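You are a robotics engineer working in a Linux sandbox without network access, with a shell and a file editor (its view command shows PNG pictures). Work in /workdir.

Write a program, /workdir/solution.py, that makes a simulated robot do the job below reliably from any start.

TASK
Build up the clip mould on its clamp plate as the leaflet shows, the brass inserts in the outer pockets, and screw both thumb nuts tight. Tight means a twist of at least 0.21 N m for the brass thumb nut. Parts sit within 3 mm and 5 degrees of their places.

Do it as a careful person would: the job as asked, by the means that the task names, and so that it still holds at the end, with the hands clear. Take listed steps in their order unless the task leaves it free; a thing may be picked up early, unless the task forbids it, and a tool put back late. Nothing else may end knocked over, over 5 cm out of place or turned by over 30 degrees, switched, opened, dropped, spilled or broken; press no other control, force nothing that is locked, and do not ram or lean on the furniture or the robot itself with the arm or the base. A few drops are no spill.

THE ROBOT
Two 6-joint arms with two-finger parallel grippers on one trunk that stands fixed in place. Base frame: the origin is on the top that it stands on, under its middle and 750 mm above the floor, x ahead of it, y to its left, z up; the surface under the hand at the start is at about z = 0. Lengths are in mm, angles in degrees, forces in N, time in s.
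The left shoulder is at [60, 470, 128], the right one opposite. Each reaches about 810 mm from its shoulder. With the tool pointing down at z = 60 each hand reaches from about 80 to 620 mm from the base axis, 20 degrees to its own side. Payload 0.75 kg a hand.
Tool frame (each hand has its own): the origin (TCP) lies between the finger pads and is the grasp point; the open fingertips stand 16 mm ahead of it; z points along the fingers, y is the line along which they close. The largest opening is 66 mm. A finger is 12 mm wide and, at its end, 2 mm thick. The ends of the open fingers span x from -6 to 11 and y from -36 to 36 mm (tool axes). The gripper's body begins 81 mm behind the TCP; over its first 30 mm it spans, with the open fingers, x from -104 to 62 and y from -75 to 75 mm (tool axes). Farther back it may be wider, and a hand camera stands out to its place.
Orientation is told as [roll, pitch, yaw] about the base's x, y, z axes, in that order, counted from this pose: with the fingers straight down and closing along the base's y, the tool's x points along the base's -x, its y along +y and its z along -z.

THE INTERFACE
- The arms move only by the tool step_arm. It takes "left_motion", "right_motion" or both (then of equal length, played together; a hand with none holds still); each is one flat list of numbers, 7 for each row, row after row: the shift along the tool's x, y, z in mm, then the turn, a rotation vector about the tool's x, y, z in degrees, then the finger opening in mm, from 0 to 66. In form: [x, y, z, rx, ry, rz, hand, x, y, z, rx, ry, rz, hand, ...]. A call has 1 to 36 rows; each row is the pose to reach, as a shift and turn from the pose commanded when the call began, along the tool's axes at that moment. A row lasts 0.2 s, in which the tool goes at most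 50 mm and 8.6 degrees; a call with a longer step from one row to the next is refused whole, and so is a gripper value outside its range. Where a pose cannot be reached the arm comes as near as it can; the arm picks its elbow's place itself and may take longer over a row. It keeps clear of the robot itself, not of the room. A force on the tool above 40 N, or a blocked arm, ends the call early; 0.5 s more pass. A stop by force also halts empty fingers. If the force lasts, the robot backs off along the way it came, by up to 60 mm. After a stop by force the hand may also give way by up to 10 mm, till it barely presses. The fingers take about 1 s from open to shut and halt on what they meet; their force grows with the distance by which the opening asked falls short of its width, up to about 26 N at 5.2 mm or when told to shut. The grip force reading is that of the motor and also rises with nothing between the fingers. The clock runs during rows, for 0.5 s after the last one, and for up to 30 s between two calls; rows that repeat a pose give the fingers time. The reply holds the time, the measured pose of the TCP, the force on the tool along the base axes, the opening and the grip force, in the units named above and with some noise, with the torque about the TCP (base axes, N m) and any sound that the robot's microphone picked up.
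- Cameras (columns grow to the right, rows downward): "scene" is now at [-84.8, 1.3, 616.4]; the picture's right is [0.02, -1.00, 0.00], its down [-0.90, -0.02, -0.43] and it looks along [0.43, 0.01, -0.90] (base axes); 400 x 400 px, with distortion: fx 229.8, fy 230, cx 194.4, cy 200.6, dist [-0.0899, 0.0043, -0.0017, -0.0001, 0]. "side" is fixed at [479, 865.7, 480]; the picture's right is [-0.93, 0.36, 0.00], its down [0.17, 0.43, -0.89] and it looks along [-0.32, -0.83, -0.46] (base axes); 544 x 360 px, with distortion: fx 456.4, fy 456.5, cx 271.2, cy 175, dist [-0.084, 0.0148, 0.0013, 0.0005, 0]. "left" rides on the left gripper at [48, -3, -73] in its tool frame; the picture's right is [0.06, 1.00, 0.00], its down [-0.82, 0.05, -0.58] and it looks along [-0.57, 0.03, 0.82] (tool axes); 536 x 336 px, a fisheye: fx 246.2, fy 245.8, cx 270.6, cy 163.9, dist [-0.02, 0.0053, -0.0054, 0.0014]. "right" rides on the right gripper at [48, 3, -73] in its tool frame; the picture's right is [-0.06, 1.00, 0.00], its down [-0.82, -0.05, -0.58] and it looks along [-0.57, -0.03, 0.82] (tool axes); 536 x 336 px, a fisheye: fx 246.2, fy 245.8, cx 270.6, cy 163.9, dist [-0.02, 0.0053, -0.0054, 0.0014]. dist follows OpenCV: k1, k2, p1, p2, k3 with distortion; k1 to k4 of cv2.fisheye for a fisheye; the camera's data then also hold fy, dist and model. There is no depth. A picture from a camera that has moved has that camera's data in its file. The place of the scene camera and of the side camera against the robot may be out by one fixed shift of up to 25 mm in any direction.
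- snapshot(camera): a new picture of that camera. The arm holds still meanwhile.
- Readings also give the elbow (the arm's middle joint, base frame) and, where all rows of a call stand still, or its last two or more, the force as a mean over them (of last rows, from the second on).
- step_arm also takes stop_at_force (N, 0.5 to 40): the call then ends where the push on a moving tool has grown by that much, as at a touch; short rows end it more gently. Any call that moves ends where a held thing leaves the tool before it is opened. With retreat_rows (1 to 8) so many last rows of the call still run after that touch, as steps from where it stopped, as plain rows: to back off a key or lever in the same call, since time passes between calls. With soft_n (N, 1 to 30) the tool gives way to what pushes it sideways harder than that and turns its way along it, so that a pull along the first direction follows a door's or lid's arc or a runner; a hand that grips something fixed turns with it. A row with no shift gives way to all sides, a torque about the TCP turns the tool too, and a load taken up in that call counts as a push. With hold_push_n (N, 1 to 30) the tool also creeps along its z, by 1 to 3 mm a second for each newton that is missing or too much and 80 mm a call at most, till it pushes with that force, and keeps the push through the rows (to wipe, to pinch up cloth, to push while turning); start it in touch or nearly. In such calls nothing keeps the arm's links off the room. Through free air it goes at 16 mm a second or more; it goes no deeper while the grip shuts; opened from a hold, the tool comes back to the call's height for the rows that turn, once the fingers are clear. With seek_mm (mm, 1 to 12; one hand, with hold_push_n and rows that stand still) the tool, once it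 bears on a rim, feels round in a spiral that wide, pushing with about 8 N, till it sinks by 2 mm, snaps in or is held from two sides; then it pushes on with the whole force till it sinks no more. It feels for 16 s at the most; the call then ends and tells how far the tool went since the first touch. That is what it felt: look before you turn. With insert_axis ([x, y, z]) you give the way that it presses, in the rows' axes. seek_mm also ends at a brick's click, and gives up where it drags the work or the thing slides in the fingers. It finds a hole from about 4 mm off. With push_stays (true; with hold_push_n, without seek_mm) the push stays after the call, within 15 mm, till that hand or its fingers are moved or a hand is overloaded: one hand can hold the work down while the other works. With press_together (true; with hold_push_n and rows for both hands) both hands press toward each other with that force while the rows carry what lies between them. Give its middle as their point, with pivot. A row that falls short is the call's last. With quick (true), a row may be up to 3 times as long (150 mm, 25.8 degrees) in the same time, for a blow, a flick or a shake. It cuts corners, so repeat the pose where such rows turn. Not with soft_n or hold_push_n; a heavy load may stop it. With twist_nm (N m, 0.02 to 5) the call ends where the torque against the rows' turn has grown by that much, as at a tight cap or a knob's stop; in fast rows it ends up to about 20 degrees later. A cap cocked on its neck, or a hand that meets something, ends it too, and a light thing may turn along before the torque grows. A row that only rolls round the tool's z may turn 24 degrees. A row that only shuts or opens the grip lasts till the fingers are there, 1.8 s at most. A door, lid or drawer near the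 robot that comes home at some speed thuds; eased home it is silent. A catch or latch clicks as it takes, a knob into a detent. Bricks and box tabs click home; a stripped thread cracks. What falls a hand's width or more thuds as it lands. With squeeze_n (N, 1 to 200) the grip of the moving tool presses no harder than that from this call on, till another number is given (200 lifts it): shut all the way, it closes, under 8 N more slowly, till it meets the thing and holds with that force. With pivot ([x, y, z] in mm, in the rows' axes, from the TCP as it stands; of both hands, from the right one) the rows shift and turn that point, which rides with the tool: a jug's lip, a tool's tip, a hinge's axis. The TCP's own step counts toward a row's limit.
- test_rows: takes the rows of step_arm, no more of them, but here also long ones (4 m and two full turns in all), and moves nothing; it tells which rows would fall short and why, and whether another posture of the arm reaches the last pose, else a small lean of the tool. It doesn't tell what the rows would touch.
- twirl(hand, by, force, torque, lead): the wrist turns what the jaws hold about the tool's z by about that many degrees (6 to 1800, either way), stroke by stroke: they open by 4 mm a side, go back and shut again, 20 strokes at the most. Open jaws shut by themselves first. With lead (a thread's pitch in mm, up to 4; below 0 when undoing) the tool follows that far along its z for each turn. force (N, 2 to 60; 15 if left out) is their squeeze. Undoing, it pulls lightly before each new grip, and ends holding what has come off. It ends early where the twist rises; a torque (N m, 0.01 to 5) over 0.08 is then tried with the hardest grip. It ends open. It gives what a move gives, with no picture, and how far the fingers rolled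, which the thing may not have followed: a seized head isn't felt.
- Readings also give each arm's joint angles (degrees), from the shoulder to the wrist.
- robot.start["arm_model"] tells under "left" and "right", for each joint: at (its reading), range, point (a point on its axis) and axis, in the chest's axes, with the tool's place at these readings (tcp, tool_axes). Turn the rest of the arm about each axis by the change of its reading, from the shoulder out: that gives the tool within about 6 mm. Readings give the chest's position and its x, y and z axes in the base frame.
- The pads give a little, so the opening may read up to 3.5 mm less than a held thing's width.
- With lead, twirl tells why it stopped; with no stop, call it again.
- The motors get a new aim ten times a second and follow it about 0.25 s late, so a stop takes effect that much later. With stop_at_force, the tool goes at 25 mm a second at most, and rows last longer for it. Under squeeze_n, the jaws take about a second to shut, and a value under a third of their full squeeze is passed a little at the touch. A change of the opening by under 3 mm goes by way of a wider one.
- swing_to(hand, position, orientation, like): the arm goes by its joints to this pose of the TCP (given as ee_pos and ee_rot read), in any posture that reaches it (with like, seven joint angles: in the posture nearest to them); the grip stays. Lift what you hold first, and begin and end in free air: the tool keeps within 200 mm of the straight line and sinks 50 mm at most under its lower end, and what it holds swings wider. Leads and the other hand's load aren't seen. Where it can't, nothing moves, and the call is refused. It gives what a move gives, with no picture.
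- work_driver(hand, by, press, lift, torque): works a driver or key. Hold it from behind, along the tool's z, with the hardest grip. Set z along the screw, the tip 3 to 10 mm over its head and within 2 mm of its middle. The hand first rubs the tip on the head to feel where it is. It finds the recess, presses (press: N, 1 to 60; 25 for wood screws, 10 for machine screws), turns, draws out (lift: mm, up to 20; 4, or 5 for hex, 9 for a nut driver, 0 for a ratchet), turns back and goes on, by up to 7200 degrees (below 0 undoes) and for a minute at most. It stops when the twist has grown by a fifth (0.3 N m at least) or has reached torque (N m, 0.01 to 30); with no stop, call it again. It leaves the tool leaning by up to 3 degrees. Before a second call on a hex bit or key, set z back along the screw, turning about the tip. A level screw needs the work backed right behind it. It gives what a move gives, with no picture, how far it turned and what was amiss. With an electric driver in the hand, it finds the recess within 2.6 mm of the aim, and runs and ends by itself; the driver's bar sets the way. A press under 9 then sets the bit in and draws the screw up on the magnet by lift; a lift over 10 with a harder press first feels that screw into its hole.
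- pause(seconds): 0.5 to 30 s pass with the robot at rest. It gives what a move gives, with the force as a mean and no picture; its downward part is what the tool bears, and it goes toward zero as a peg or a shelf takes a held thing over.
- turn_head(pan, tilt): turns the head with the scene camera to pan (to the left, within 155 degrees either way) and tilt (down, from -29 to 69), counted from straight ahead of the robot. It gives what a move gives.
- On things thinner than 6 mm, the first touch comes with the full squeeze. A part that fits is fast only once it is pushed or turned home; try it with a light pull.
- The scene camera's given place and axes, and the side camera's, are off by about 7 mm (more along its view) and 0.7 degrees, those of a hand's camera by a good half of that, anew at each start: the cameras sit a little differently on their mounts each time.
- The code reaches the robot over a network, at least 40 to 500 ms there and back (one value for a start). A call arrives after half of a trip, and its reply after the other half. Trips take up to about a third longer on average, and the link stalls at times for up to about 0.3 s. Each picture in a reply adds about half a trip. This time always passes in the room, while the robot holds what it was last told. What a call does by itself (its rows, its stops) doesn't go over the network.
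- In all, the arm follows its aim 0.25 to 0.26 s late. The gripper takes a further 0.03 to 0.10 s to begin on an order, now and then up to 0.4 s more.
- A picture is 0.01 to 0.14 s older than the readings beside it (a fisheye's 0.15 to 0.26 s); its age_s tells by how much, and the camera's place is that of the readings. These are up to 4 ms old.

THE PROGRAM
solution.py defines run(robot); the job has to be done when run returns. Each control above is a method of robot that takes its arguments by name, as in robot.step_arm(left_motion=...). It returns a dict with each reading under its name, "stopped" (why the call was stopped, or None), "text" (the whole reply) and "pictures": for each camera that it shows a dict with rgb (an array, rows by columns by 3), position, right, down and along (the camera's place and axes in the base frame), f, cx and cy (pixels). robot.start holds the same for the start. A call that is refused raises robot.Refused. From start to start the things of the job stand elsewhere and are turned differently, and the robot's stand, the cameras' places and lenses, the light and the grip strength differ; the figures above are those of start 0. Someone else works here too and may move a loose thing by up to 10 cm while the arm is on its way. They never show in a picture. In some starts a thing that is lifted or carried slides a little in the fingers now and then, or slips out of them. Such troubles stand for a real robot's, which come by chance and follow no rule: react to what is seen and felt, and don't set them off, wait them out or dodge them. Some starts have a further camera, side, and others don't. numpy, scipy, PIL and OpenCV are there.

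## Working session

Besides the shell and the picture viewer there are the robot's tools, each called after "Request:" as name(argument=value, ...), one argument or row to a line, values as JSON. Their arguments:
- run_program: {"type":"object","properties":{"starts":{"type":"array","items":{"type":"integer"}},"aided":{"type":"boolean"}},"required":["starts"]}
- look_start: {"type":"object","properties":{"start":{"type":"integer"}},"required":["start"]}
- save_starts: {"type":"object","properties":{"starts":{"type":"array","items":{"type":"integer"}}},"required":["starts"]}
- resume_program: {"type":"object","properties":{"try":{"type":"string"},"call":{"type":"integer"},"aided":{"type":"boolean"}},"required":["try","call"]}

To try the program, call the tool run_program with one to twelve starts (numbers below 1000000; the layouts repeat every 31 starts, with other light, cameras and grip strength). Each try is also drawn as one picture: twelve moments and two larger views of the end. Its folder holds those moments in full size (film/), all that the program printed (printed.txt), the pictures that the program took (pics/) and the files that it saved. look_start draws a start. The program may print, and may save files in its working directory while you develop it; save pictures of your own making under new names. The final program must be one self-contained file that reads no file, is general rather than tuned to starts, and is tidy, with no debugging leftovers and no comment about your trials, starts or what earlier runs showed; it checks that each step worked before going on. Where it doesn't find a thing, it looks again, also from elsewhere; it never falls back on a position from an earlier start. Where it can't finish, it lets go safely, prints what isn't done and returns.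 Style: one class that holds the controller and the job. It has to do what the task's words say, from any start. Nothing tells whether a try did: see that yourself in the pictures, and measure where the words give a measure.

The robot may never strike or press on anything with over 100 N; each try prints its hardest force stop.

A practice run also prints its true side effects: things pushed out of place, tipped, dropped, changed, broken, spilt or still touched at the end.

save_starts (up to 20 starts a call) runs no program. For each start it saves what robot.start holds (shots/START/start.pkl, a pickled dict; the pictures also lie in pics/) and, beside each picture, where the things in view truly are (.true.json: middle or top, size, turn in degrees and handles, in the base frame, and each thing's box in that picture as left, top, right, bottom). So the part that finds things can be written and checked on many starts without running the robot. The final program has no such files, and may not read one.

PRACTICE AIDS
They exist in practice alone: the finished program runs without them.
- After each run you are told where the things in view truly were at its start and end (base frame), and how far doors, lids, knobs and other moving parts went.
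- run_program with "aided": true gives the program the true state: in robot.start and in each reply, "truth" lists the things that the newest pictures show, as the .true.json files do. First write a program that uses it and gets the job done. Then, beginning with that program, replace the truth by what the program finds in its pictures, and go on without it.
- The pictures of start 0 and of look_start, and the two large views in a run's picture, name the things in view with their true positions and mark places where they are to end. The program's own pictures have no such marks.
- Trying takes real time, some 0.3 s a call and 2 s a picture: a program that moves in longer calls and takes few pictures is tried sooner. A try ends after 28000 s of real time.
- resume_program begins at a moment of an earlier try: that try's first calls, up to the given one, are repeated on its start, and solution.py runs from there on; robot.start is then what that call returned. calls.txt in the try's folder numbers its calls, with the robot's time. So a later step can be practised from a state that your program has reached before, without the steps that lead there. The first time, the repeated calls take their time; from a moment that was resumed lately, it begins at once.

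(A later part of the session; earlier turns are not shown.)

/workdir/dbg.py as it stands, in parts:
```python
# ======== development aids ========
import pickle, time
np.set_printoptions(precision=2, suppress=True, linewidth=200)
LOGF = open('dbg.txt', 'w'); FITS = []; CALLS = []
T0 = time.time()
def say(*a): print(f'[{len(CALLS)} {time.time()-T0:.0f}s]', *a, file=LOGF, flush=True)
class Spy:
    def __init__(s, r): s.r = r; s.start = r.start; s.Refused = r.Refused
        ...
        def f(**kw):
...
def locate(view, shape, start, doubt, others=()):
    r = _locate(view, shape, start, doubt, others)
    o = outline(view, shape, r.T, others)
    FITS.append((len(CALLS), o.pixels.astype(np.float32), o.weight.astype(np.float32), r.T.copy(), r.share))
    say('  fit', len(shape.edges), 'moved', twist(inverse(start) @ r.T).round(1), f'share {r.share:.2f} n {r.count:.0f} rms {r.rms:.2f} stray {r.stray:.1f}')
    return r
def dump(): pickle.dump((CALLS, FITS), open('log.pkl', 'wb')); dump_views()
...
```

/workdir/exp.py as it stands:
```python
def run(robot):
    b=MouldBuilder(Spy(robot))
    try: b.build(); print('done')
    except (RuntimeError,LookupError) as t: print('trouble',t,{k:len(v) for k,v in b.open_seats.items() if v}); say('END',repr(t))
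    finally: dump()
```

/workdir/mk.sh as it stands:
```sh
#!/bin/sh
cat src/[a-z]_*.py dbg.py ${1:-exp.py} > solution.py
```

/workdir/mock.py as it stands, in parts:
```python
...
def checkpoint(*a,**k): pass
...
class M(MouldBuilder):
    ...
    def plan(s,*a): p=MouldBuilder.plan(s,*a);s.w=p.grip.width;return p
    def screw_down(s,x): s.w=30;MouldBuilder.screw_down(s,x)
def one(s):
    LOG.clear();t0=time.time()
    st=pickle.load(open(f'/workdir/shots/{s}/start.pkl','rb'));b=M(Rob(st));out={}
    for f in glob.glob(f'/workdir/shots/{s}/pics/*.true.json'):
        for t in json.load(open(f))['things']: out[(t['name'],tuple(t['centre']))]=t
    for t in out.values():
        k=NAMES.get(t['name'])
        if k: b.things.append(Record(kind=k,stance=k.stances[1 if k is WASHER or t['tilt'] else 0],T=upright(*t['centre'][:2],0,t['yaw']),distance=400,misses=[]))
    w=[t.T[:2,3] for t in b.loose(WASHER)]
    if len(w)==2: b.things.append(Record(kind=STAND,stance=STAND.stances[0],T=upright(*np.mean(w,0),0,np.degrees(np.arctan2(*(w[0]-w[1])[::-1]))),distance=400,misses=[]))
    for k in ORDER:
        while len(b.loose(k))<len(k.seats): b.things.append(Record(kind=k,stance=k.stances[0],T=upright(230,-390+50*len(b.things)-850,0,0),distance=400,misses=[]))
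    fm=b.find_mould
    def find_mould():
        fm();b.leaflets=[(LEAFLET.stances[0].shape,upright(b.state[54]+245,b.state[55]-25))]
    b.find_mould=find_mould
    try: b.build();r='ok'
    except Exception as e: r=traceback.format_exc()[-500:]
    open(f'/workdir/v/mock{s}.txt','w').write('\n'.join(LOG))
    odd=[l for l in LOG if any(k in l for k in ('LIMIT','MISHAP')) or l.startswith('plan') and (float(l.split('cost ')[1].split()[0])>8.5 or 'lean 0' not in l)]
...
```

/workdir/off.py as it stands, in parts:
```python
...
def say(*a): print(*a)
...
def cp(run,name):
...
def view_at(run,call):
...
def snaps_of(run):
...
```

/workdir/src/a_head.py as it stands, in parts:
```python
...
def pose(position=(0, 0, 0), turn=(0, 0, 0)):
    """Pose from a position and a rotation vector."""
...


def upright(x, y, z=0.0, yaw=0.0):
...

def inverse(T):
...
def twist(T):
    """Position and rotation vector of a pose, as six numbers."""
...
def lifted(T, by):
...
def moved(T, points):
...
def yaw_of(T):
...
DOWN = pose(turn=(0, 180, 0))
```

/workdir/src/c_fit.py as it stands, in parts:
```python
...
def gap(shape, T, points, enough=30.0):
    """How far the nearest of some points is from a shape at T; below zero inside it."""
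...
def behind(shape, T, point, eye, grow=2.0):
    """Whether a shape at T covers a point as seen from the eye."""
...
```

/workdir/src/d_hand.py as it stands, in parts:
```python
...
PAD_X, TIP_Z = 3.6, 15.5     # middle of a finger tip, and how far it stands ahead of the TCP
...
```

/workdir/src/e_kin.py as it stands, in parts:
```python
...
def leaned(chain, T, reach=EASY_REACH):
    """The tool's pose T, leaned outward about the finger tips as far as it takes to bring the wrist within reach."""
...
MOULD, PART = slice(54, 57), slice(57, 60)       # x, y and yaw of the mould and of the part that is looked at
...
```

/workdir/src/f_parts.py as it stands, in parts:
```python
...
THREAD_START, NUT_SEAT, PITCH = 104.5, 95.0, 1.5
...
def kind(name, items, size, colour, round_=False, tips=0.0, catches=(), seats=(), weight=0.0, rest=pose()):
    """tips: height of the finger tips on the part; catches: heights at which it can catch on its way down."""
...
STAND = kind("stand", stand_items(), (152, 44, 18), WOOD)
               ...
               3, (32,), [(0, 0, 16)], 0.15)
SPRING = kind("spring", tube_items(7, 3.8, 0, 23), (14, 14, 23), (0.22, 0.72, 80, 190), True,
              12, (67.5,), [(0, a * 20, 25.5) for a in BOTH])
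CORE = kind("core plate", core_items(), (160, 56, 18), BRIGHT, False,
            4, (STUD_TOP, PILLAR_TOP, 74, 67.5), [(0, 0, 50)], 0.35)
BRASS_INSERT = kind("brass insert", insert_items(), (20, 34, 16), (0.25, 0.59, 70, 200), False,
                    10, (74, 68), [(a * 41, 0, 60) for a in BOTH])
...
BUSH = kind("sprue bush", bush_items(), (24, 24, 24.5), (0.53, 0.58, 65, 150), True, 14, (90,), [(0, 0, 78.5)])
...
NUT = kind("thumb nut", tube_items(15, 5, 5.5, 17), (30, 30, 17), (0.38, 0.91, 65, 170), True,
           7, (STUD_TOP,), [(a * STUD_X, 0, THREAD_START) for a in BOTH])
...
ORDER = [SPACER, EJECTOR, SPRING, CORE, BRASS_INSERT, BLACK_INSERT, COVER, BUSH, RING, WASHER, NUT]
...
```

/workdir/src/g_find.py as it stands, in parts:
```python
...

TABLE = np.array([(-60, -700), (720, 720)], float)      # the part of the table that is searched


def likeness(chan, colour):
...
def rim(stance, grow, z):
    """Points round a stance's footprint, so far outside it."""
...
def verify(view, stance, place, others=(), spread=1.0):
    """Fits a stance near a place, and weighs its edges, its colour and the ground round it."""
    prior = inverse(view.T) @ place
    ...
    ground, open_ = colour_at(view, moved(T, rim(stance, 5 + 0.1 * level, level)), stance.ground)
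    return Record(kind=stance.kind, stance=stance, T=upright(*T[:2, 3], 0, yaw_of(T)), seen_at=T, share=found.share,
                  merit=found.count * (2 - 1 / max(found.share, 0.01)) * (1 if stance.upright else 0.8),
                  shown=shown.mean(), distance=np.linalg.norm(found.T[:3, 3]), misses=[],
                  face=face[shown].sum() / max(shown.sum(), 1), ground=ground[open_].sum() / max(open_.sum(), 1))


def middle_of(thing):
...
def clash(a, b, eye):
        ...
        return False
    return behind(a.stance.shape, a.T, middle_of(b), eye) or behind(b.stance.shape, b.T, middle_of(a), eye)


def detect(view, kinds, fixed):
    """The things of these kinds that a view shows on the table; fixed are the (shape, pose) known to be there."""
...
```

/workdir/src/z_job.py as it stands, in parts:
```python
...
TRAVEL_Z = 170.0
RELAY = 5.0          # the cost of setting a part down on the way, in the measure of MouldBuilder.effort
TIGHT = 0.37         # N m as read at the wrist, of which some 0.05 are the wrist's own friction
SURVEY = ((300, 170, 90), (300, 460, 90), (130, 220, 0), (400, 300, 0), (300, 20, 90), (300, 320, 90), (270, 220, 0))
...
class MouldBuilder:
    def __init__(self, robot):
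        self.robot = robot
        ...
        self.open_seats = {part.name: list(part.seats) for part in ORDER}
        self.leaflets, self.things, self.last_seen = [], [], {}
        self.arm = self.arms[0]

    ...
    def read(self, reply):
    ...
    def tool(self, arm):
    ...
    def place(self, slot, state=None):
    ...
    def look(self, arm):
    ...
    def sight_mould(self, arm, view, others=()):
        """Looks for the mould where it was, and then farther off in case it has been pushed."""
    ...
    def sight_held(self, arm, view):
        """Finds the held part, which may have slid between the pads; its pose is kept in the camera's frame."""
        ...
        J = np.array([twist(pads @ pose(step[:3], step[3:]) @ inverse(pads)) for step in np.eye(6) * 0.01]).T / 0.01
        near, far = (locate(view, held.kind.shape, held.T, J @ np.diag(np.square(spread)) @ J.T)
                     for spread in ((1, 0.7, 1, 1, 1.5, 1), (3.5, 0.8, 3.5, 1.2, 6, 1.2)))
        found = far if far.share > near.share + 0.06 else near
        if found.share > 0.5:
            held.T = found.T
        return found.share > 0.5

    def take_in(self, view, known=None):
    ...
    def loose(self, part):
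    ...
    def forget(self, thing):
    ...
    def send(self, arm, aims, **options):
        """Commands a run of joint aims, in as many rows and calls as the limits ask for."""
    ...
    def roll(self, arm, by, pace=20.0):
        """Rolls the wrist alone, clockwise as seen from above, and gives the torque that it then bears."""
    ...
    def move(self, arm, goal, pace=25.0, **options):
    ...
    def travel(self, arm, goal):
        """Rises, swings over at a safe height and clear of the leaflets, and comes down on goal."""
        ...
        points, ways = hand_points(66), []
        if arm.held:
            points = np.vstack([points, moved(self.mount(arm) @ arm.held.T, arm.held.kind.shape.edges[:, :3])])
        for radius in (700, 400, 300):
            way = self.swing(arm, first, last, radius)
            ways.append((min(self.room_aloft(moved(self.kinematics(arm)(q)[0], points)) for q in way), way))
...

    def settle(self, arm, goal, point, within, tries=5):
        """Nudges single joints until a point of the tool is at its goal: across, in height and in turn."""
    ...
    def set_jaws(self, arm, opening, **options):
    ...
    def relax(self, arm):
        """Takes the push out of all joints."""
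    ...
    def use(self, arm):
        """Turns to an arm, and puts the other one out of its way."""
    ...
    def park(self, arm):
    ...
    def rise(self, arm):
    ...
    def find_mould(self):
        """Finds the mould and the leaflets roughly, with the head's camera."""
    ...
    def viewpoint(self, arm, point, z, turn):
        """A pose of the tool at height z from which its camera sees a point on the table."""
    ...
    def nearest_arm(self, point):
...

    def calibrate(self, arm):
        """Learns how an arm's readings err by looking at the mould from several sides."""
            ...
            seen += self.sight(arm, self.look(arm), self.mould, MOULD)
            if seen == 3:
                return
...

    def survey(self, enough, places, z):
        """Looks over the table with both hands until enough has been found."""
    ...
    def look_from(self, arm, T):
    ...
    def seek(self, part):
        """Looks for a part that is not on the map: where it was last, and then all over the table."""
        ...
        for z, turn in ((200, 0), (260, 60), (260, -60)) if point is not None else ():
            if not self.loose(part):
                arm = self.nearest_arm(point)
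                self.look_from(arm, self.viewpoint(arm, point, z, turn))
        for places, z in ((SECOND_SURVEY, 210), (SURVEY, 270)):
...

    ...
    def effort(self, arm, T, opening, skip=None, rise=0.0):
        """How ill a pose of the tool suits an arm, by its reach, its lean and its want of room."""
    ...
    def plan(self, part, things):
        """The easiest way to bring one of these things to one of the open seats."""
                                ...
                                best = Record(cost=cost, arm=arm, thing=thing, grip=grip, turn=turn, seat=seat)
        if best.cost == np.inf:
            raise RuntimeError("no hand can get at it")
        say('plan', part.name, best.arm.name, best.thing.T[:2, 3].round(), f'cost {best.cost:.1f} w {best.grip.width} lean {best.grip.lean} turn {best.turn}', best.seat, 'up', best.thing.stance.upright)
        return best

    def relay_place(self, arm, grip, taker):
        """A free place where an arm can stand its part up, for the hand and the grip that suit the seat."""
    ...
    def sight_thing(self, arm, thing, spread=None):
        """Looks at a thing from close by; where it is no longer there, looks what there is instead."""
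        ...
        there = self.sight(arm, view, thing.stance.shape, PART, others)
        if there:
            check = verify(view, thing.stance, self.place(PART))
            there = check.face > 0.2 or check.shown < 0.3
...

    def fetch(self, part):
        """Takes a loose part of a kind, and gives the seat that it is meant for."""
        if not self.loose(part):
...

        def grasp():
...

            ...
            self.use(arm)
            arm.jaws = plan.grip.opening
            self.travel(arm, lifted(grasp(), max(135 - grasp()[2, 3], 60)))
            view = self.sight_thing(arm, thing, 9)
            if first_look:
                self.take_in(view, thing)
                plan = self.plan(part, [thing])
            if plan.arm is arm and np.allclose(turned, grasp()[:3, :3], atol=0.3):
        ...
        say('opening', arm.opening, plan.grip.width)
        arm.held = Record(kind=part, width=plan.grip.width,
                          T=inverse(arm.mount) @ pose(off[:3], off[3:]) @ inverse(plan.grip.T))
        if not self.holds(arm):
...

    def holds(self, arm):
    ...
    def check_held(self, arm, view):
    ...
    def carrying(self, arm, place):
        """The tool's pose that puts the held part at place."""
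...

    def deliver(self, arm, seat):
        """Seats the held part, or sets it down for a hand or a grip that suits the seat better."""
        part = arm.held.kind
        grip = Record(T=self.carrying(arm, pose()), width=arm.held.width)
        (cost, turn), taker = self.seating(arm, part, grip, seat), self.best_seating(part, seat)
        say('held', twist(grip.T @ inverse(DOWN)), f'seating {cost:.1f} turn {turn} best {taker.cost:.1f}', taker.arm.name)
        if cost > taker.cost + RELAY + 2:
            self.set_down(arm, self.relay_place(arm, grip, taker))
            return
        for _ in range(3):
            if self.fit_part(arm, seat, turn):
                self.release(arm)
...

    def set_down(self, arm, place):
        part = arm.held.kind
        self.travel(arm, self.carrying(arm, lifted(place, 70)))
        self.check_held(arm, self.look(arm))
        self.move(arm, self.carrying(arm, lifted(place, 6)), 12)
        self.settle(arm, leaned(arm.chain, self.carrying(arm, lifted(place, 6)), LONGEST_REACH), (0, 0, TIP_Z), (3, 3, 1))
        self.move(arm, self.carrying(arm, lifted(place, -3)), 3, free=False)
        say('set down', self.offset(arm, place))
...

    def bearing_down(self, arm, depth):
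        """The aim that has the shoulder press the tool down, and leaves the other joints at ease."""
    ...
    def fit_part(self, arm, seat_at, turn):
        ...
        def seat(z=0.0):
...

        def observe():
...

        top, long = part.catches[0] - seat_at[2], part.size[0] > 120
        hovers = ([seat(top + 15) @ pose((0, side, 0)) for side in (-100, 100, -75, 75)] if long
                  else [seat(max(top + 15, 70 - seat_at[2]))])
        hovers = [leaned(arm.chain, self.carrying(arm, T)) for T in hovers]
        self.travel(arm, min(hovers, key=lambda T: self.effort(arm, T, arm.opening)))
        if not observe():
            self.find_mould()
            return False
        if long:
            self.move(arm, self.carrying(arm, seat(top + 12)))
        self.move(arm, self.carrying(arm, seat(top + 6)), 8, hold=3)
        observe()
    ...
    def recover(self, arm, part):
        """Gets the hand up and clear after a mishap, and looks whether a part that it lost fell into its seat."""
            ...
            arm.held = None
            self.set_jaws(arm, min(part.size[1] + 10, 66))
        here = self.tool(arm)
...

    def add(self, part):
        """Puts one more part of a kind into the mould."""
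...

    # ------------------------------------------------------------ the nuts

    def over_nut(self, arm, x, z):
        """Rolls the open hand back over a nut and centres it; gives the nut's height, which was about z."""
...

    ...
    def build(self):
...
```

View /workdir/v/a.png

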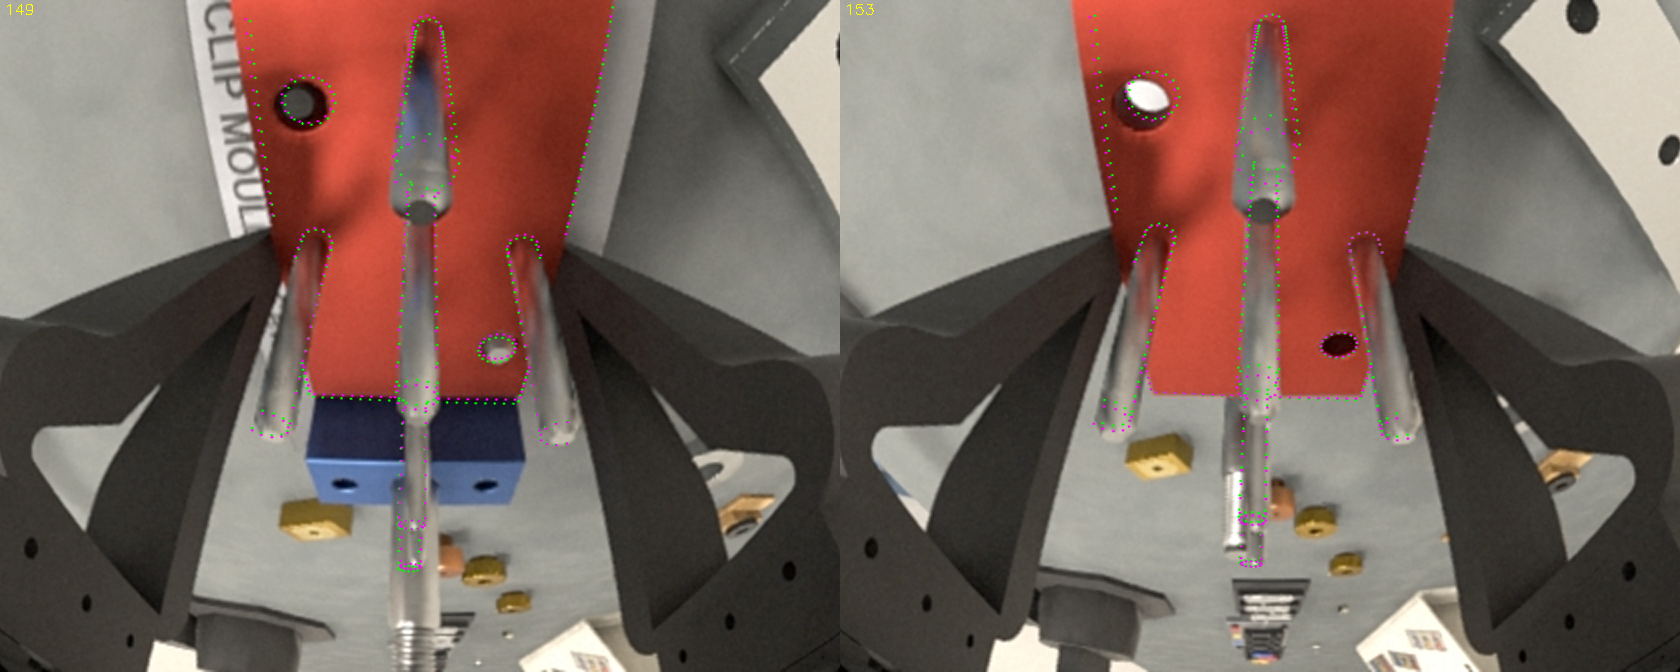

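```bash
cd /workdir && python - <<'E'
def sub(p,pairs):
    s=open(p).read()
    for a,b in pairs:
        assert s.count(a)==1,(s.count(a),a)
        s=s.replace(a,b)
    open(p,'w').write(s)
sub('src/f_parts.py',[("(0.22, 0.72, 80, 190)","(0.23, 0.85, 80, 190)")])
sub('src/g_find.py',[("(1 if stance.upright else 0.8)","(1 if stance.upright else 0.65)"),
('''    return behind(a.stance.shape, a.T, middle_of(b), eye) or behind(b.stance.shape, b.T, middle_of(a), eye)
''','''    return any(behind(one.stance.shape, one.T, middle_of(other), eye)
               or gap(one.stance.shape, one.T, moved(other.T, rim(other.stance, 0, middle_of(one)[2]))) < -4
               for one, other in ((a, b), (b, a)))
''')])
sub('src/z_job.py',[
('''        near, far = (locate(view, held.kind.shape, held.T, J @ np.diag(np.square(spread)) @ J.T)
                     for spread in ((1, 0.7, 1, 1, 1.5, 1), (3.5, 0.8, 3.5, 1.2, 6, 1.2)))
        found = far if far.share > near.share + 0.06 else near
        if found.share > 0.5:
            held.T = found.T
        return found.share > 0.5
''','''
        def attempt(tilt, spread, handicap):
            prior = held.T @ pads @ pose(turn=(0, tilt, 0)) @ inverse(pads)
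            result = locate(view, held.kind.shape, prior, J @ np.diag(np.square(spread)) @ J.T)
            return result.share - 0.4 * result.rms - handicap - 0.003 * abs(tilt), result

        fits = [attempt(0, (1, 0.7, 1, 1, 1.5, 1), 0)]
        tilts = range(-24, 25, 4) if fits[0][1].share < held.share - 0.08 else (0,)
        fits += [attempt(tilt, (3.5, 0.8, 3.5, 1.5, 1.7, 1.5), 0.03) for tilt in tilts]
        found = max(fits, key=lambda item: item[0])[1]
        say('in hand', twist(inverse(held.T @ pads) @ found.T @ pads).round(1), f'{found.share:.2f} {found.rms:.2f}', len(fits))
        if found.share > 0.5:
            held.T, held.share = found.T, found.share
        return found.share > 0.5
'''),
('''    def calibrate(self, arm):''','''    def calibrate(self, arm, sightings=3):'''),
('''            if seen == 3:''','''            if seen == sightings:'''),
('''        if best.cost == np.inf:
            raise RuntimeError("no hand can get at it")''','''        if best.cost == np.inf:
            for thing in things:
                self.forget(thing)
            raise RuntimeError("no hand can get at it")'''),
('''        if there:
            check = verify''','''        if there and spread:
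            check = verify'''),
('''            arm.jaws = plan.grip.opening
            self.travel(arm, lifted(grasp(), max(135 - grasp()[2, 3], 60)))
            view = self.sight_thing(arm, thing, 9)
''','''            arm.jaws = plan.grip.opening
            thing.misses.append((arm.name, grasp()))
            self.travel(arm, lifted(grasp(), max(135 - grasp()[2, 3], 60)))
            view = self.sight_thing(arm, thing, 9)
            thing.misses.pop()
'''),
('''        arm.held = Record(kind=part, width=plan.grip.width,
''','''        arm.held = Record(kind=part, width=plan.grip.width, share=0.8, mishaps=0,
'''),
('''        if cost > taker.cost + RELAY + 2:
''','''        if cost > taker.cost + RELAY + 2 or arm.held.mishaps > 1:
'''),
('''        for _ in range(3):
            if self.fit_part''','''        for _ in range(2):
            if self.fit_part'''),
('''        self.travel(arm, self.carrying(arm, lifted(place, 70)))
        self.check_held(arm, self.look(arm))
''','''        self.travel(arm, self.carrying(arm, lifted(place, 70)))
        if not self.holds(arm):
            raise RuntimeError("it has slipped out")
        self.sight_held(arm, self.look(arm))
'''),
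('''        top, long = part.catches[0] - seat_at[2], part.size[0] > 120
        hovers = ([seat(top + 15) @ pose((0, side, 0)) for side in (-100, 100, -75, 75)] if long
                  else [seat(max(top + 15, 70 - seat_at[2]))])
        hovers = [leaned(arm.chain, self.carrying(arm, T)) for T in hovers]
        self.travel(arm, min(hovers, key=lambda T: self.effort(arm, T, arm.opening)))
        if not observe():
            self.find_mould()
            return False
        if long:
            self.move(arm, self.carrying(arm, seat(top + 12)))
''','''        top, hides_mould = part.catches[0] - seat_at[2], part.size[0] > 80
        high = max(top + 15, 70 - seat_at[2])
        hovers = [leaned(arm.chain, self.carrying(arm, seat(high) @ pose((0, side, 0))))
                  for side in ((-100, 100, -75, 75) if hides_mould else (0,))]
        self.travel(arm, min(hovers, key=lambda T: self.effort(arm, T, arm.opening)))
        if not observe():
            self.calibrate(arm, 1)
            self.travel(arm, self.carrying(arm, seat(high)))
        if hides_mould:
            self.move(arm, self.carrying(arm, seat(high)))
'''),
('''        if arm.held:
            self.set_jaws(arm, 0)
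        lost''','''        if arm.held:
            arm.held.mishaps += 1
            self.set_jaws(arm, 0)
        lost'''),
('''            self.set_jaws(arm, min(part.size[1] + 10, 66))''','''            self.set_jaws(arm, part.size[:2].max() + 10)'''),
])
sub('dbg.py',[("{time.time()-T0:.0f}s]","{time.time()-T0:.0f}s {time.process_time():.0f}c]"),
("    say('  fit', len(shape.edges)","    if sys._getframe(1).f_code.co_name not in ('attempt','take_in','<listcomp>','find_leaflets','inspect'): say('  fit', len(shape.edges)"),
("import pickle, time","import pickle, time, sys")])
E
python - <<'E'
from off import *
for run in ('021_start0','021_start11'):
  b=cp(run,'map');fixed=b.leaflets+[(b.mould,b.place(MOULD)),(b.body,pose())]
  for c in snaps_of(run):
    if c<14 or c>200: continue
    v=view_at(run,c)
    if v.T[2,3]<170: continue
    r=detect(v,[STAND,SPRING,BRASS_INSERT,NUT,BUSH,CORE],fixed)
    print(run,c,[(t.kind.name[:6],*t.T[:2,3].round().astype(int).tolist(),'' if t.stance.upright else 'LYING') for t in r if t.kind in (SPRING,BUSH) ])
E
```

```text
021_start0 14 [('spring', 376, 81, '')]
021_start0 16 [('spring', 375, 82, '')]
021_start0 18 []
021_start0 21 [('spring', 184, 397, 'LYING')]
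021_start0 23 []
021_start0 25 [('sprue ', 111, -203, ''), ('spring', 187, 392, '')]
021_start0 27 [('spring', 375, 78, '')]
021_start0 29 [('spring', 375, 82, ''), ('spring', 186, 397, 'LYING')]
021_start0 31 []
021_start0 33 [('spring', 186, 392, '')]
021_start0 36 [('sprue ', 108, -205, '')]
021_start0 38 []
021_start0 40 [('sprue ', 109, -203, '')]
021_start0 42 [('spring', 370, 78, '')]
021_start0 45 []
021_start0 54 [('spring', 375, 82, '')]
021_start0 56 [('spring', 375, 82, '')]
021_start0 67 [('spring', 375, 82, '')]
021_start0 69 []
021_start0 77 []
021_start0 85 []
021_start0 94 []
021_start0 96 []
021_start0 107 []
021_start0 110 [('spring', 384, 82, 'LYING')]
021_start0 121 [('sprue ', 109, -205, ''), ('spring', 375, 80, '')]
021_start0 123 []
021_start0 140 []
021_start0 142 [('spring', 189, 392, '')]
021_start11 15 []
021_start11 17 []
021_start11 19 []
021_start11 21 []
021_start11 23 [('sprue ', 191, -42, '')]
021_start11 25 []
021_start11 27 []
021_start11 29 []
021_start11 31 []
021_start11 34 []
021_start11 36 [('spring', 384, 602, '')]
021_start11 38 [('sprue ', 189, -43, ''), ('spring', 231, 588, '')]
021_start11 40 [('spring', 231, 589, '')]
021_start11 55 []
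021_start11 57 []
021_start11 70 []
021_start11 72 []
021_start11 80 [('sprue ', 190, -46, '')]
021_start11 82 [('sprue ', 190, -46, '')]
021_start11 93 [('sprue ', 190, -45, '')]
021_start11 95 [('sprue ', 190, -44, '')]
021_start11 129 []
021_start11 131 [('spring', 384, 602, '')]
021_start11 136 [('spring', 230, 587, '')]
021_start11 141 [('spring', 229, 587, ''), ('spring', 385, 601, '')]
021_start11 143 [('spring', 229, 587, '')]
```

```bash
cd /workdir && cat > ed.py <<'E'
def sub(p,pairs):
    p='/workdir/'+p;s=open(p).read()
    for a,b in pairs:
        assert s.count(a)==1,(s.count(a),a)
        s=s.replace(a,b)
    open(p,'w').write(s)
def cut(p,a,b,new):
    """replace from marker a up to (not including) marker b"""
    p='/workdir/'+p;s=open(p).read();assert s.count(a)==1,(s.count(a),a)
    i=s.index(a);j=s.index(b,i+1) if b else len(s)
    open(p,'w').write(s[:i]+new+s[j:])
E
python - <<'E'
from ed import *
sub('src/g_find.py',[('''    return Record(kind=stance.kind, stance=stance, T=upright(*T[:2, 3], 0, yaw_of(T)), seen_at=T, share=found.share,
''','''    distance = np.linalg.norm(found.T[:3, 3])
    return Record(kind=stance.kind, stance=stance, T=upright(*T[:2, 3], 0, yaw_of(T)), share=found.share,
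'''),
('''                  shown=shown.mean(), distance=np.linalg.norm(found.T[:3, 3]), misses=[],
''','''                  shown=shown.mean(), misses=[],
                  distance=distance if stance.upright or view.T[2, 3] > 0.9 * distance else DOUBTFUL,
'''),
('''# the part of the table that is searched
''','''# the part of the table that is searched
DOUBTFUL = 2000.0       # stands for the distance of a thing that seemed to lie on its side in a slanting view
''')])
sub('src/z_job.py',[('''        if not self.loose(part):
            self.seek(part)
''','''        for thing in self.loose(part):
            if thing.distance == DOUBTFUL:
                arm = self.nearest_arm(thing.T[:2, 3])
                self.look_from(arm, self.viewpoint(arm, thing.T[:2, 3], 200, 0))
        if not self.loose(part):
            self.seek(part)
'''),
('''        self.leaflets, self.things, self.last_seen = [], [], {}
''','''        self.loose_nuts = {x: z for x, _, z in NUT.seats}
        self.leaflets, self.things, self.last_seen = [], [], {}
''')])
cut('src/z_job.py','    def add(self, part):','    # ------------------------------------------------------------ the nuts','''    def persist(self, step, recover, tries):
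        """Repeats a step till it tells of success, and recovers from each mishap before it goes on."""
        mishap = None
        for _ in range(tries):
            try:
                if mishap:
                    mishap = None
                    recover()
                if step():
                    return
            except (RuntimeError, self.robot.Refused) as error:
                mishap = error
                say('MISHAP', repr(error))
        raise RuntimeError(mishap or "it would not work")

    def add(self, part):
        """Puts one more part of a kind into the mould."""
        seats = self.open_seats[part.name]
        wanted = len(seats)

        def step():
            if len(seats) == wanted:
                if not self.arm.held:
                    self.fetch(part)
                self.deliver(self.arm)
            return len(seats) < wanted

        self.persist(step, lambda: self.recover(self.arm, part), 12)

''')
sub('src/z_job.py',[('"""Takes a loose part of a kind, and gives the seat that it is meant for."""','"""Takes a loose part of a kind."""'),
('''        self.check_held(arm, self.look(arm))
        return plan.seat
''','''        self.check_held(arm, self.look(arm))
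'''),
("share=0.8, mishaps=0,","seat=plan.seat, share=0.8, mishaps=0,"),
("def deliver(self, arm, seat):","def deliver(self, arm):"),
('''        part = arm.held.kind
        grip = Record(T=self.carrying''','''        part, seat = arm.held.kind, arm.held.seat
        grip = Record(T=self.carrying'''),
])
cut('src/z_job.py','    def over_nut(',None,'''    def over_nut(self, arm, x):
        """Rolls the open hand back over the nut at x, measures how high that stands, and centres on it."""
        self.roll(arm, -160 + arm.side * arm.q[5])
        view, expected = self.look(arm), pose((x, 0, self.loose_nuts[x]))
        self.sight_mould(arm, view, [(NUT.shape, self.place(MOULD) @ expected)])
        mould = inverse(view.T) @ self.place(MOULD)
        found = locate(view, NUT.shape, mould @ expected, (0.5, 0.5, 3, 1, 1, 0.01))
        if found.share > 0.5:
            self.loose_nuts[x] = (inverse(mould) @ found.T)[2, 3]
        say('nut', twist(inverse(mould) @ found.T), f'{found.share:.2f}')
        self.settle(arm, self.nut_grip(arm, x), (0, 0, 10), (1, 1.5, 1), 4)

    def nut_grip(self, arm, x):
        at = moved(self.place(MOULD), (x, 0, self.loose_nuts[x] + NUT.tips + TIP_Z))
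        return upright(*at, yaw_of(self.tool(arm)) + 180) @ DOWN

    def tighten(self, arm):
        """Turns a nut that is almost down in small steps; tells whether it has become tight."""
        twists = [0.0, 0.0]
        while -arm.side * arm.q[5] < 155 and np.mean(twists[-2:]) < TIGHT and sum(t > 0.15 for t in twists) < 24:
            twists.append(self.roll(arm, 15 if max(twists[-2:]) < 0.12 else 3))
        say('twists', np.array(twists[2:]))
        self.roll(arm, arm.side * (arm.aim[5] - arm.q[5]))
        return np.sort(twists)[-2] > 0.31

    def screw_down(self, x):
        """Runs the nut down the stud at x stroke by stroke; tells whether it has got tight."""
        stud = moved(self.place(MOULD), (x, 0, 0))[:2]
        arm = self.nearest_arm(stud)
        self.use(arm)
        arm.jaws = 40.0
        above = self.viewpoint(arm, stud, TRAVEL_Z, 0)
        above[:2, 3] = stud
        self.travel(arm, above)
        self.sight_mould(arm, self.look(arm), [(NUT.shape, self.place(MOULD) @ pose((x, 0, self.loose_nuts[x])))])
        self.move(arm, lifted(self.nut_grip(arm, x), 2), 10)
        tight, strokes = False, 0
        while not tight and strokes < 14:
            strokes += 1
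            self.over_nut(arm, x)
            z = self.loose_nuts[x]
            self.set_jaws(arm, 0, squeeze_n=200 if z < NUT_SEAT + 2 else 10)
            if z < NUT_SEAT + 2:
                tight = self.tighten(arm)
            else:
                if z > THREAD_START - 2:
                    self.send(arm, [self.bearing_down(arm, 2.0)] * 2)
                torque = self.roll(arm, 315)
                say('stroke', torque, arm.opening)
            self.relax(arm)
            self.set_jaws(arm, 40)
            self.loose_nuts[x] = max(z - 0.87 * PITCH, NUT_SEAT)
        self.rise(arm)
        return tight

    def back_off(self):
        self.set_jaws(self.arm, max(self.arm.jaws, 40))
        self.rise(self.arm)

    # ------------------------------------------------------------ the job

    def explore(self):
        self.find_mould()
        for arm in sorted(self.arms, key=lambda arm: arm is not self.nearest_arm(self.state[MOULD][:2])):
            self.calibrate(arm)
        self.survey(self.all_found, SURVEY, 290)
        say('things', [(t.kind.name, *t.T[:2, 3].round().tolist()) for t in self.things])
        checkpoint(self, 'map')
        return True

    def assemble(self):
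        for part in ORDER:
            while self.open_seats[part.name]:
                say('=====', part.name)
                self.add(part)
                checkpoint(self, f'{part.name.split()[0]}{len(self.open_seats[part.name])}')
        for x in list(self.loose_nuts):
            say('===== screw', x)
            self.persist(lambda: self.screw_down(x), self.back_off, 3)
            del self.loose_nuts[x]

    def put_away(self):
        """Stands whatever is still in the hand on a free place of the table."""
        arm = self.arm
        if self.holds(arm):
            grip = Record(T=self.carrying(arm, pose()), width=arm.held.width, opening=arm.held.width + 10)
            self.set_down(arm, self.relay_place(arm, grip, Record(arm=arm, grip=grip)))
        arm.held = None
        return True

    def clear_hands(self):
        for arm in sorted(self.arms, key=lambda arm: arm is not self.arm):
            self.arm = arm
            self.park(arm)
        return True

    def attempt(self, step, tries=3):
        self.persist(step, lambda: self.rise(self.arm), tries)

    def work(self):
        """Does the job; where it cannot, it lets go safely and tells what is left."""
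        try:
            self.attempt(self.explore)
            self.assemble()
            print("The mould is built up and both thumb nuts are tight.")
        except (RuntimeError, LookupError) as error:
            left = [f"{len(seats)} x {name}" for name, seats in self.open_seats.items() if seats]
            print(f"Gave up: {error}. Not in place: {', '.join(left) or 'nothing'}. "
                  f"Thumb nuts not tight: {len(self.loose_nuts)}.")
            say('END', repr(error))
        for step in (self.put_away, self.clear_hands):
            try:
                self.attempt(step)
            except RuntimeError as error:
                print(f"The hands may not be clear: {error}.")
''')
open('exp.py','w').write('''def run(robot):
    b=MouldBuilder(Spy(robot))
    try: b.work()
    finally: dump()
''')
sub('mock.py',[("try: b.build();r='ok'","try: b.work();r='ok' if not b.loose_nuts else 'FAILED'"),("s.w=30;MouldBuilder.screw_down(s,x)","s.w=30;return MouldBuilder.screw_down(s,x)")])
E
timeout 500 python mock.py 0 7; ./mk.sh
```

```text
0 ok mould [278.  -2.] calls 370 looks 153 relays 3 40s
7 ok mould [293.   1.] calls 390 looks 157 relays 4 43s
     plan sprue bush right [195.  -9.] cost 28.6 w 24.0 lean 45 turn 0 (0, 0, 78.5) up False
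```

```bash
cd /workdir && python - <<'E'
from ed import *
sub('dbg.py',[("file=LOGF, flush=True)\n","file=LOGF, flush=True); a[0] in ('END','MISHAP') and print('    at', [f.name for f in traceback.extract_tb(sys.exc_info()[2])], file=LOGF, flush=True)\n"),("import pickle, time, sys","import pickle, time, sys, traceback")])
E
cat > sm.sh <<'E'
#!/bin/sh
# summary of runs NNN
for d in runs/$1_*; do echo "== $d $(tail -1 $d/dbg.txt | cut -d']' -f1)] $(cat $d/printed.txt | tail -2 | cut -c1-200)"; grep -E "MISHAP|END|NOTE|stirred 3.5|seen False|^    at" $d/dbg.txt | cut -c1-${2:-170} | head -${3:-14}; done
E
chmod +x sm.sh; ./mk.sh
```

```text
(no output)
```

Request:
run_program(
  starts=[0,4,11,6,9,7],
)

```text
start 0: the program did not end by itself; ended at 506 s after 231 calls; force stops 0; side effects: none; picture: runs/022_start0/film.png
truly, at the start (base frame, mm): blue spacer block middle [246.0, 312.0, 17.0], turned 83.0 degrees; yellow return spring middle [374.0, 81.0, 12.0], turned 87.0 degrees; thick black washer middle [442.0, -217.0, 16.0], turned -94.0 degrees; blue spacer block middle [117.0, 246.0, 17.0], turned 73.0 degrees; yellow return spring middle [192.0, 393.0, 12.0], turned -96.0 degrees; thick black washer middle [436.0, -320.0, 16.0], turned -94.0 degrees; red ejector plate middle [129.0, 45.0, 29.0], turned 103.0 degrees; pocketed core plate middle [368.0, 326.0, 9.0], turned -86.0 degrees; brass core insert middle [181.0, -133.0, 8.0], turned -84.0 degrees; black core insert middle [308.0, -179.0, 8.0], turned -106.0 degrees; black core insert middle [266.0, -273.0, 8.0], turned -105.0 degrees; brass core insert middle [290.0, -225.0, 8.0], turned -70.0 degrees; cavity cover plate middle [402.0, -75.0, 11.0], turned -166.0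 degrees; copper sprue bush middle [108.0, -202.0, 12.0], turned -5.0 degrees; steel locating ring middle [450.0, -414.0, 5.0], turned 18.0 degrees; brass thumb nut middle [344.0, -357.0, 9.0], turned -36.0 degrees
truly, at the end (base frame, mm): blue spacer block middle [265.0, -66.0, 33.0], turned 90.0 degrees; yellow return spring middle [286.0, -1.0, 38.0], turned 159.0 degrees; thick black washer middle [442.0, -217.0, 16.0], turned -94.0 degrees; blue spacer block middle [265.0, 66.0, 33.0], turned 90.0 degrees; yellow return spring middle [246.0, 0.0, 38.0], turned 112.0 degrees; thick black washer middle [436.0, -320.0, 16.0], turned -94.0 degrees; red ejector plate middle [265.0, 0.0, 45.0], turned 90.0 degrees; pocketed core plate middle [265.0, 0.0, 59.0], turned -90.0 degrees; brass core insert middle [265.0, -41.0, 68.0], turned -90.0 degrees; black core insert middle [308.0, -179.0, 8.0], turned -106.0 degrees; black core insert middle [266.0, -273.0, 8.0], turned -105.0 degrees; brass core insert middle [290.0, -225.0, 8.0], turned -70.0 degrees; cavity cover plate middle [402.0, -75.0, 11.0], turned -166.0 degrees; copper sprue bush middle [108.0, -202.0, 12.0], turned -5.0 degrees; steel locating ring middle [450.0, -414.0, 5.0], turned 18.0 degrees; brass thumb nut middle [344.0, -357.0, 9.0], turned -36.0 degrees

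start 4: the program did not end by itself; ended at 1011 s after 525 calls; force stops 0; side effects: none; picture: runs/022_start4/film.png
truly, at the start (base frame, mm): blue spacer block middle [373.0, 251.0, 17.0], turned -54.0 degrees; yellow return spring middle [211.0, 283.0, 12.0], turned -171.0 degrees; thick black washer middle [494.0, -135.0, 16.0], turned -108.0 degrees; blue spacer block middle [-1.0, 208.0, 17.0], turned 53.0 degrees; yellow return spring middle [446.0, 400.0, 12.0], turned 114.0 degrees; thick black washer middle [462.0, -234.0, 16.0], turned -108.0 degrees; red ejector plate middle [137.0, 82.0, 29.0], turned -174.0 degrees; pocketed core plate middle [322.0, 455.0, 9.0], turned 76.0 degrees; brass core insert middle [146.0, -57.0, 8.0], turned -49.0 degrees; black core insert middle [402.0, 13.0, 8.0], turned -117.0 degrees; black core insert middle [60.0, -138.0, 8.0], turned -12.0 degrees; brass core insert middle [212.0, -90.0, 8.0], turned -66.0 degrees; cavity cover plate middle [417.0, 118.0, 11.0], turned 147.0 degrees; copper sprue bush middle [282.0, -131.0, 12.0], turned 173.0 degrees; steel locating ring middle [412.0, -50.0, 5.0], turned -24.0 degrees; brass thumb nut middle [351.0, -282.0, 9.0], turned -73.0 degrees
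truly, at the end (base frame, mm): blue spacer block middle [265.0, 34.0, 33.0], turned -90.0 degrees; yellow return spring middle [246.0, 100.0, 38.0], turned 69.0 degrees; thick black washer middle [120.0, 0.0, 3.0], turned 157.0 degrees; blue spacer block middle [265.0, 166.0, 33.0], turned 90.0 degrees; thick black washer middle [266.0, 34.0, 93.0], turned 39.0 degrees; red ejector plate middle [265.0, 100.0, 45.0], turned 90.0 degrees; pocketed core plate middle [265.0, 100.0, 59.0], turned -90.0 degrees; brass core insert middle [266.0, 59.0, 68.0], turned -90.0 degrees; black core insert middle [265.0, 83.0, 68.0], turned 90.0 degrees; black core insert middle [265.0, 117.0, 68.0], turned -90.0 degrees; brass core insert middle [266.0, 142.0, 68.0], turned -90.0 degrees; cavity cover plate middle [265.0, 100.0, 79.0], turned 90.0 degrees; copper sprue bush middle [265.0, 100.0, 91.0], turned -126.0 degrees; steel locating ring middle [265.0, 99.0, 95.0], turned 127.0 degrees; brass thumb nut middle [351.0, -282.0, 9.0], turned -73.0 degrees; brass thumb nut middle [312.0, -178.0, 9.0], turned 78.0 degrees

start 11: the program did not end by itself; ended at 475 s after 132 calls; force stops 0; side effects: none; picture: runs/022_start11/film.png
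truly, at the start (base frame, mm): blue spacer block middle [232.0, 411.0, 17.0], turned 82.0 degrees; yellow return spring middle [383.0, 602.0, 12.0], turned -66.0 degrees; thick black washer middle [467.0, -35.0, 16.0], turned -91.0 degrees; blue spacer block middle [311.0, 408.0, 17.0], turned -54.0 degrees; yellow return spring middle [228.0, 587.0, 12.0], turned -24.0 degrees; thick black washer middle [465.0, -139.0, 16.0], turned -91.0 degrees; red ejector plate middle [172.0, 146.0, 29.0], turned 103.0 degrees; pocketed core plate middle [422.0, 337.0, 9.0], turned -89.0 degrees; brass core insert middle [195.0, 20.0, 8.0], turned -82.0 degrees; black core insert middle [266.0, -17.0, 8.0], turned -115.0 degrees; black core insert middle [168.0, -152.0, 8.0], turned 146.0 degrees; brass core insert middle [238.0, -125.0, 8.0], turned -9.0 degrees; cavity cover plate middle [439.0, 153.0, 11.0], turned 67.0 degrees; copper sprue bush middle [187.0, -43.0, 12.0], turned -12.0 degrees; steel locating ring middle [56.0, 136.0, 5.0], turned -79.0 degrees; brass thumb nut middle [392.0, -45.0, 9.0], turned -118.0 degrees
truly, at the end (base frame, mm): blue spacer block middle [237.0, 446.0, 13.0], turned -98.0 degrees; yellow return spring middle [383.0, 602.0, 12.0], turned -66.0 degrees; thick black washer middle [467.0, -35.0, 16.0], turned -91.0 degrees; blue spacer block middle [265.0, 134.0, 33.0], turned -90.0 degrees; yellow return spring middle [228.0, 587.0, 12.0], turned -24.0 degrees; thick black washer middle [465.0, -139.0, 16.0], turned -91.0 degrees; red ejector plate middle [172.0, 146.0, 29.0], turned 103.0 degrees; pocketed core plate middle [422.0, 337.0, 9.0], turned -89.0 degrees; brass core insert middle [195.0, 20.0, 8.0], turned -82.0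 degrees; black core insert middle [266.0, -17.0, 8.0], turned -115.0 degrees; black core insert middle [168.0, -152.0, 8.0], turned 146.0 degrees; brass core insert middle [238.0, -125.0, 8.0], turned -9.0 degrees; cavity cover plate middle [439.0, 153.0, 11.0], turned 67.0 degrees; copper sprue bush middle [187.0, -43.0, 12.0], turned -12.0 degrees; steel locating ring middle [56.0, 136.0, 5.0], turned -79.0 degrees; brass thumb nut middle [392.0, -45.0, 9.0], turned -118.0 degrees

start 6: the program ran to its end; ended at 1479 s after 724 calls; force stops 0; side effects: none; picture: runs/022_start6/film.png
truly, at the start (base frame, mm): blue spacer block middle [429.0, 4.0, 17.0], turned 25.0 degrees; yellow return spring middle [76.0, -15.0, 12.0], turned 180.0 degrees; thick black washer middle [391.0, -244.0, 16.0], turned -119.0 degrees; blue spacer block middle [239.0, 146.0, 17.0], turned -71.0 degrees; yellow return spring middle [508.0, 148.0, 12.0], turned -58.0 degrees; thick black washer middle [340.0, -335.0, 16.0], turned -119.0 degrees; red ejector plate middle [129.0, 298.0, 29.0], turned -152.0 degrees; pocketed core plate middle [346.0, 286.0, 9.0], turned -132.0 degrees; brass core insert middle [56.0, -87.0, 8.0], turned -115.0 degrees; black core insert middle [334.0, -136.0, 8.0], turned -99.0 degrees; black core insert middle [190.0, -309.0, 8.0], turned -100.0 degrees; brass core insert middle [271.0, -260.0, 8.0], turned -50.0 degrees; cavity cover plate middle [341.0, 25.0, 11.0], turned 99.0 degrees; copper sprue bush middle [423.0, -155.0, 12.0], turned -171.0 degrees; steel locating ring middle [123.0, -123.0, 5.0], turned -9.0 degrees; brass thumb nut middle [104.0, -345.0, 9.0], turned 90.0 degrees
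truly, at the end (base frame, mm): blue spacer block middle [215.0, -116.0, 33.0], turned 90.0 degrees; yellow return spring middle [236.0, -50.0, 38.0], turned -161.0 degrees; thick black washer middle [215.0, 17.0, 92.0], turned -89.0 degrees; blue spacer block middle [215.0, 16.0, 33.0], turned -90.0 degrees; yellow return spring middle [194.0, -51.0, 38.0], turned 27.0 degrees; thick black washer middle [215.0, -116.0, 92.0], turned -30.0 degrees; red ejector plate middle [215.0, -50.0, 45.0], turned -90.0 degrees; pocketed core plate middle [215.0, -50.0, 59.0], turned 90.0 degrees; brass core insert middle [215.0, -10.0, 68.0], turned -90.0 degrees; black core insert middle [214.0, -33.0, 68.0], turned -90.0 degrees; black core insert middle [214.0, -67.0, 68.0], turned -90.0 degrees; brass core insert middle [215.0, -91.0, 68.0], turned -90.0 degrees; cavity cover plate middle [215.0, -50.0, 79.0], turned -90.0 degrees; copper sprue bush middle [215.0, -51.0, 91.0], turned -172.0 degrees; steel locating ring middle [215.0, -50.0, 95.0], turned 51.0 degrees; brass thumb nut middle [215.0, 16.0, 103.0], turned -51.0 degrees
The mould is built up and both thumb nuts are tight.

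start 9: the program did not end by itself; ended at 738 s after 316 calls; force stops 0; side effects: none; picture: runs/022_start9/film.png
truly, at the start (base frame, mm): blue spacer block middle [475.0, -37.0, 17.0], turned -175.0 degrees; yellow return spring middle [401.0, 46.0, 12.0], turned -70.0 degrees; thick black washer middle [437.0, -280.0, 16.0], turned -80.0 degrees; blue spacer block middle [155.0, -107.0, 17.0], turned -150.0 degrees; yellow return spring middle [294.0, 285.0, 12.0], turned 96.0 degrees; thick black washer middle [456.0, -382.0, 16.0], turned -80.0 degrees; red ejector plate middle [365.0, 152.0, 29.0], turned -11.0 degrees; pocketed core plate middle [423.0, 255.0, 9.0], turned -7.0 degrees; brass core insert middle [168.0, -173.0, 8.0], turned -69.0 degrees; black core insert middle [302.0, -222.0, 8.0], turned -90.0 degrees; black core insert middle [113.0, -263.0, 8.0], turned -123.0 degrees; brass core insert middle [328.0, -275.0, 8.0], turned -73.0 degrees; cavity cover plate middle [382.0, -66.0, 11.0], turned -64.0 degrees; copper sprue bush middle [355.0, -182.0, 12.0], turned -153.0 degrees; steel locating ring middle [77.0, -154.0, 5.0], turned -89.0 degrees; brass thumb nut middle [249.0, -438.0, 9.0], turned 99.0 degrees
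truly, at the end (base frame, mm): blue spacer block middle [265.0, 16.0, 33.0], turned -90.0 degrees; yellow return spring middle [285.0, -50.0, 38.0], turned 71.0 degrees; thick black washer middle [437.0, -280.0, 16.0], turned -80.0 degrees; blue spacer block middle [265.0, -116.0, 33.0], turned -90.0 degrees; yellow return spring middle [245.0, -51.0, 38.0], turned -55.0 degrees; thick black washer middle [456.0, -382.0, 16.0], turned -80.0 degrees; red ejector plate middle [265.0, -50.0, 45.0], turned 90.0 degrees; pocketed core plate middle [265.0, -50.0, 59.0], turned -90.0 degrees; brass core insert middle [265.0, -9.0, 68.0], turned -90.0 degrees; black core insert middle [302.0, -222.0, 8.0], turned -90.0 degrees; black core insert middle [265.0, -68.0, 68.0], turned -90.0 degrees; brass core insert middle [264.0, -91.0, 68.0], turned -90.0 degrees; cavity cover plate middle [382.0, -66.0, 11.0], turned -64.0 degrees; copper sprue bush middle [355.0, -182.0, 12.0], turned -153.0 degrees; steel locating ring middle [77.0, -154.0, 5.0], turned -89.0 degrees; brass thumb nut middle [249.0, -438.0, 9.0], turned 99.0 degrees

start 7: the program ran to its end; ended at 3157 s after 979 calls; force stops 1, the hardest at 48 N; side effects: none; picture: runs/022_start7/film.png
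truly, at the start (base frame, mm): blue spacer block middle [86.0, 269.0, 17.0], turned -129.0 degrees; yellow return spring middle [277.0, 409.0, 12.0], turned -119.0 degrees; thick black washer middle [402.0, -179.0, 16.0], turned -61.0 degrees; blue spacer block middle [231.0, 251.0, 17.0], turned 21.0 degrees; yellow return spring middle [310.0, 255.0, 12.0], turned -76.0 degrees; thick black washer middle [453.0, -270.0, 16.0], turned -61.0 degrees; red ejector plate middle [34.0, 133.0, 29.0], turned -72.0 degrees; pocketed core plate middle [432.0, 224.0, 9.0], turned -93.0 degrees; brass core insert middle [225.0, -206.0, 8.0], turned -96.0 degrees; black core insert middle [305.0, -152.0, 8.0], turned -111.0 degrees; black core insert middle [173.0, -161.0, 8.0], turned -87.0 degrees; brass core insert middle [199.0, -259.0, 8.0], turned -98.0 degrees; cavity cover plate middle [431.0, 44.0, 11.0], turned 88.0 degrees; copper sprue bush middle [195.0, -9.0, 12.0], turned 89.0 degrees; steel locating ring middle [372.0, -100.0, 5.0], turned -24.0 degrees; brass thumb nut middle [334.0, -358.0, 9.0], turned 84.0 degrees
truly, at the end (base frame, mm): blue spacer block middle [265.0, 66.0, 33.0], turned -90.0 degrees; yellow return spring middle [285.0, 0.0, 38.0], turned -110.0 degrees; thick black washer middle [402.0, -179.0, 16.0], turned -61.0 degrees; blue spacer block middle [265.0, -66.0, 33.0], turned 90.0 degrees; yellow return spring middle [246.0, 0.0, 38.0], turned 134.0 degrees; thick black washer middle [453.0, -270.0, 16.0], turned -61.0 degrees; red ejector plate middle [265.0, 0.0, 45.0], turned -90.0 degrees; pocketed core plate middle [265.0, 0.0, 59.0], turned -90.0 degrees; brass core insert middle [265.0, -41.0, 68.0], turned -90.0 degrees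; black core insert middle [305.0, -152.0, 8.0], turned -111.0 degrees; black core insert middle [173.0, -161.0, 8.0], turned -87.0 degrees; brass core insert middle [86.0, -110.0, 10.0], turned 89.0 degrees; cavity cover plate middle [431.0, 44.0, 11.0], turned 88.0 degrees; copper sprue bush middle [195.0, -9.0, 12.0], turned 89.0 degrees; steel locating ring middle [372.0, -100.0, 5.0], turned -24.0 degrees; brass thumb nut middle [334.0, -358.0, 9.0], turned 84.0 degrees
Gave up: it is not where it was. Not in place: 1 x brass insert, 2 x black insert, 1 x cover plate, 1 x sprue bush, 1 x locating ring, 2 x washer, 2 x thumb nut. Thumb nuts not tight: 2.
```

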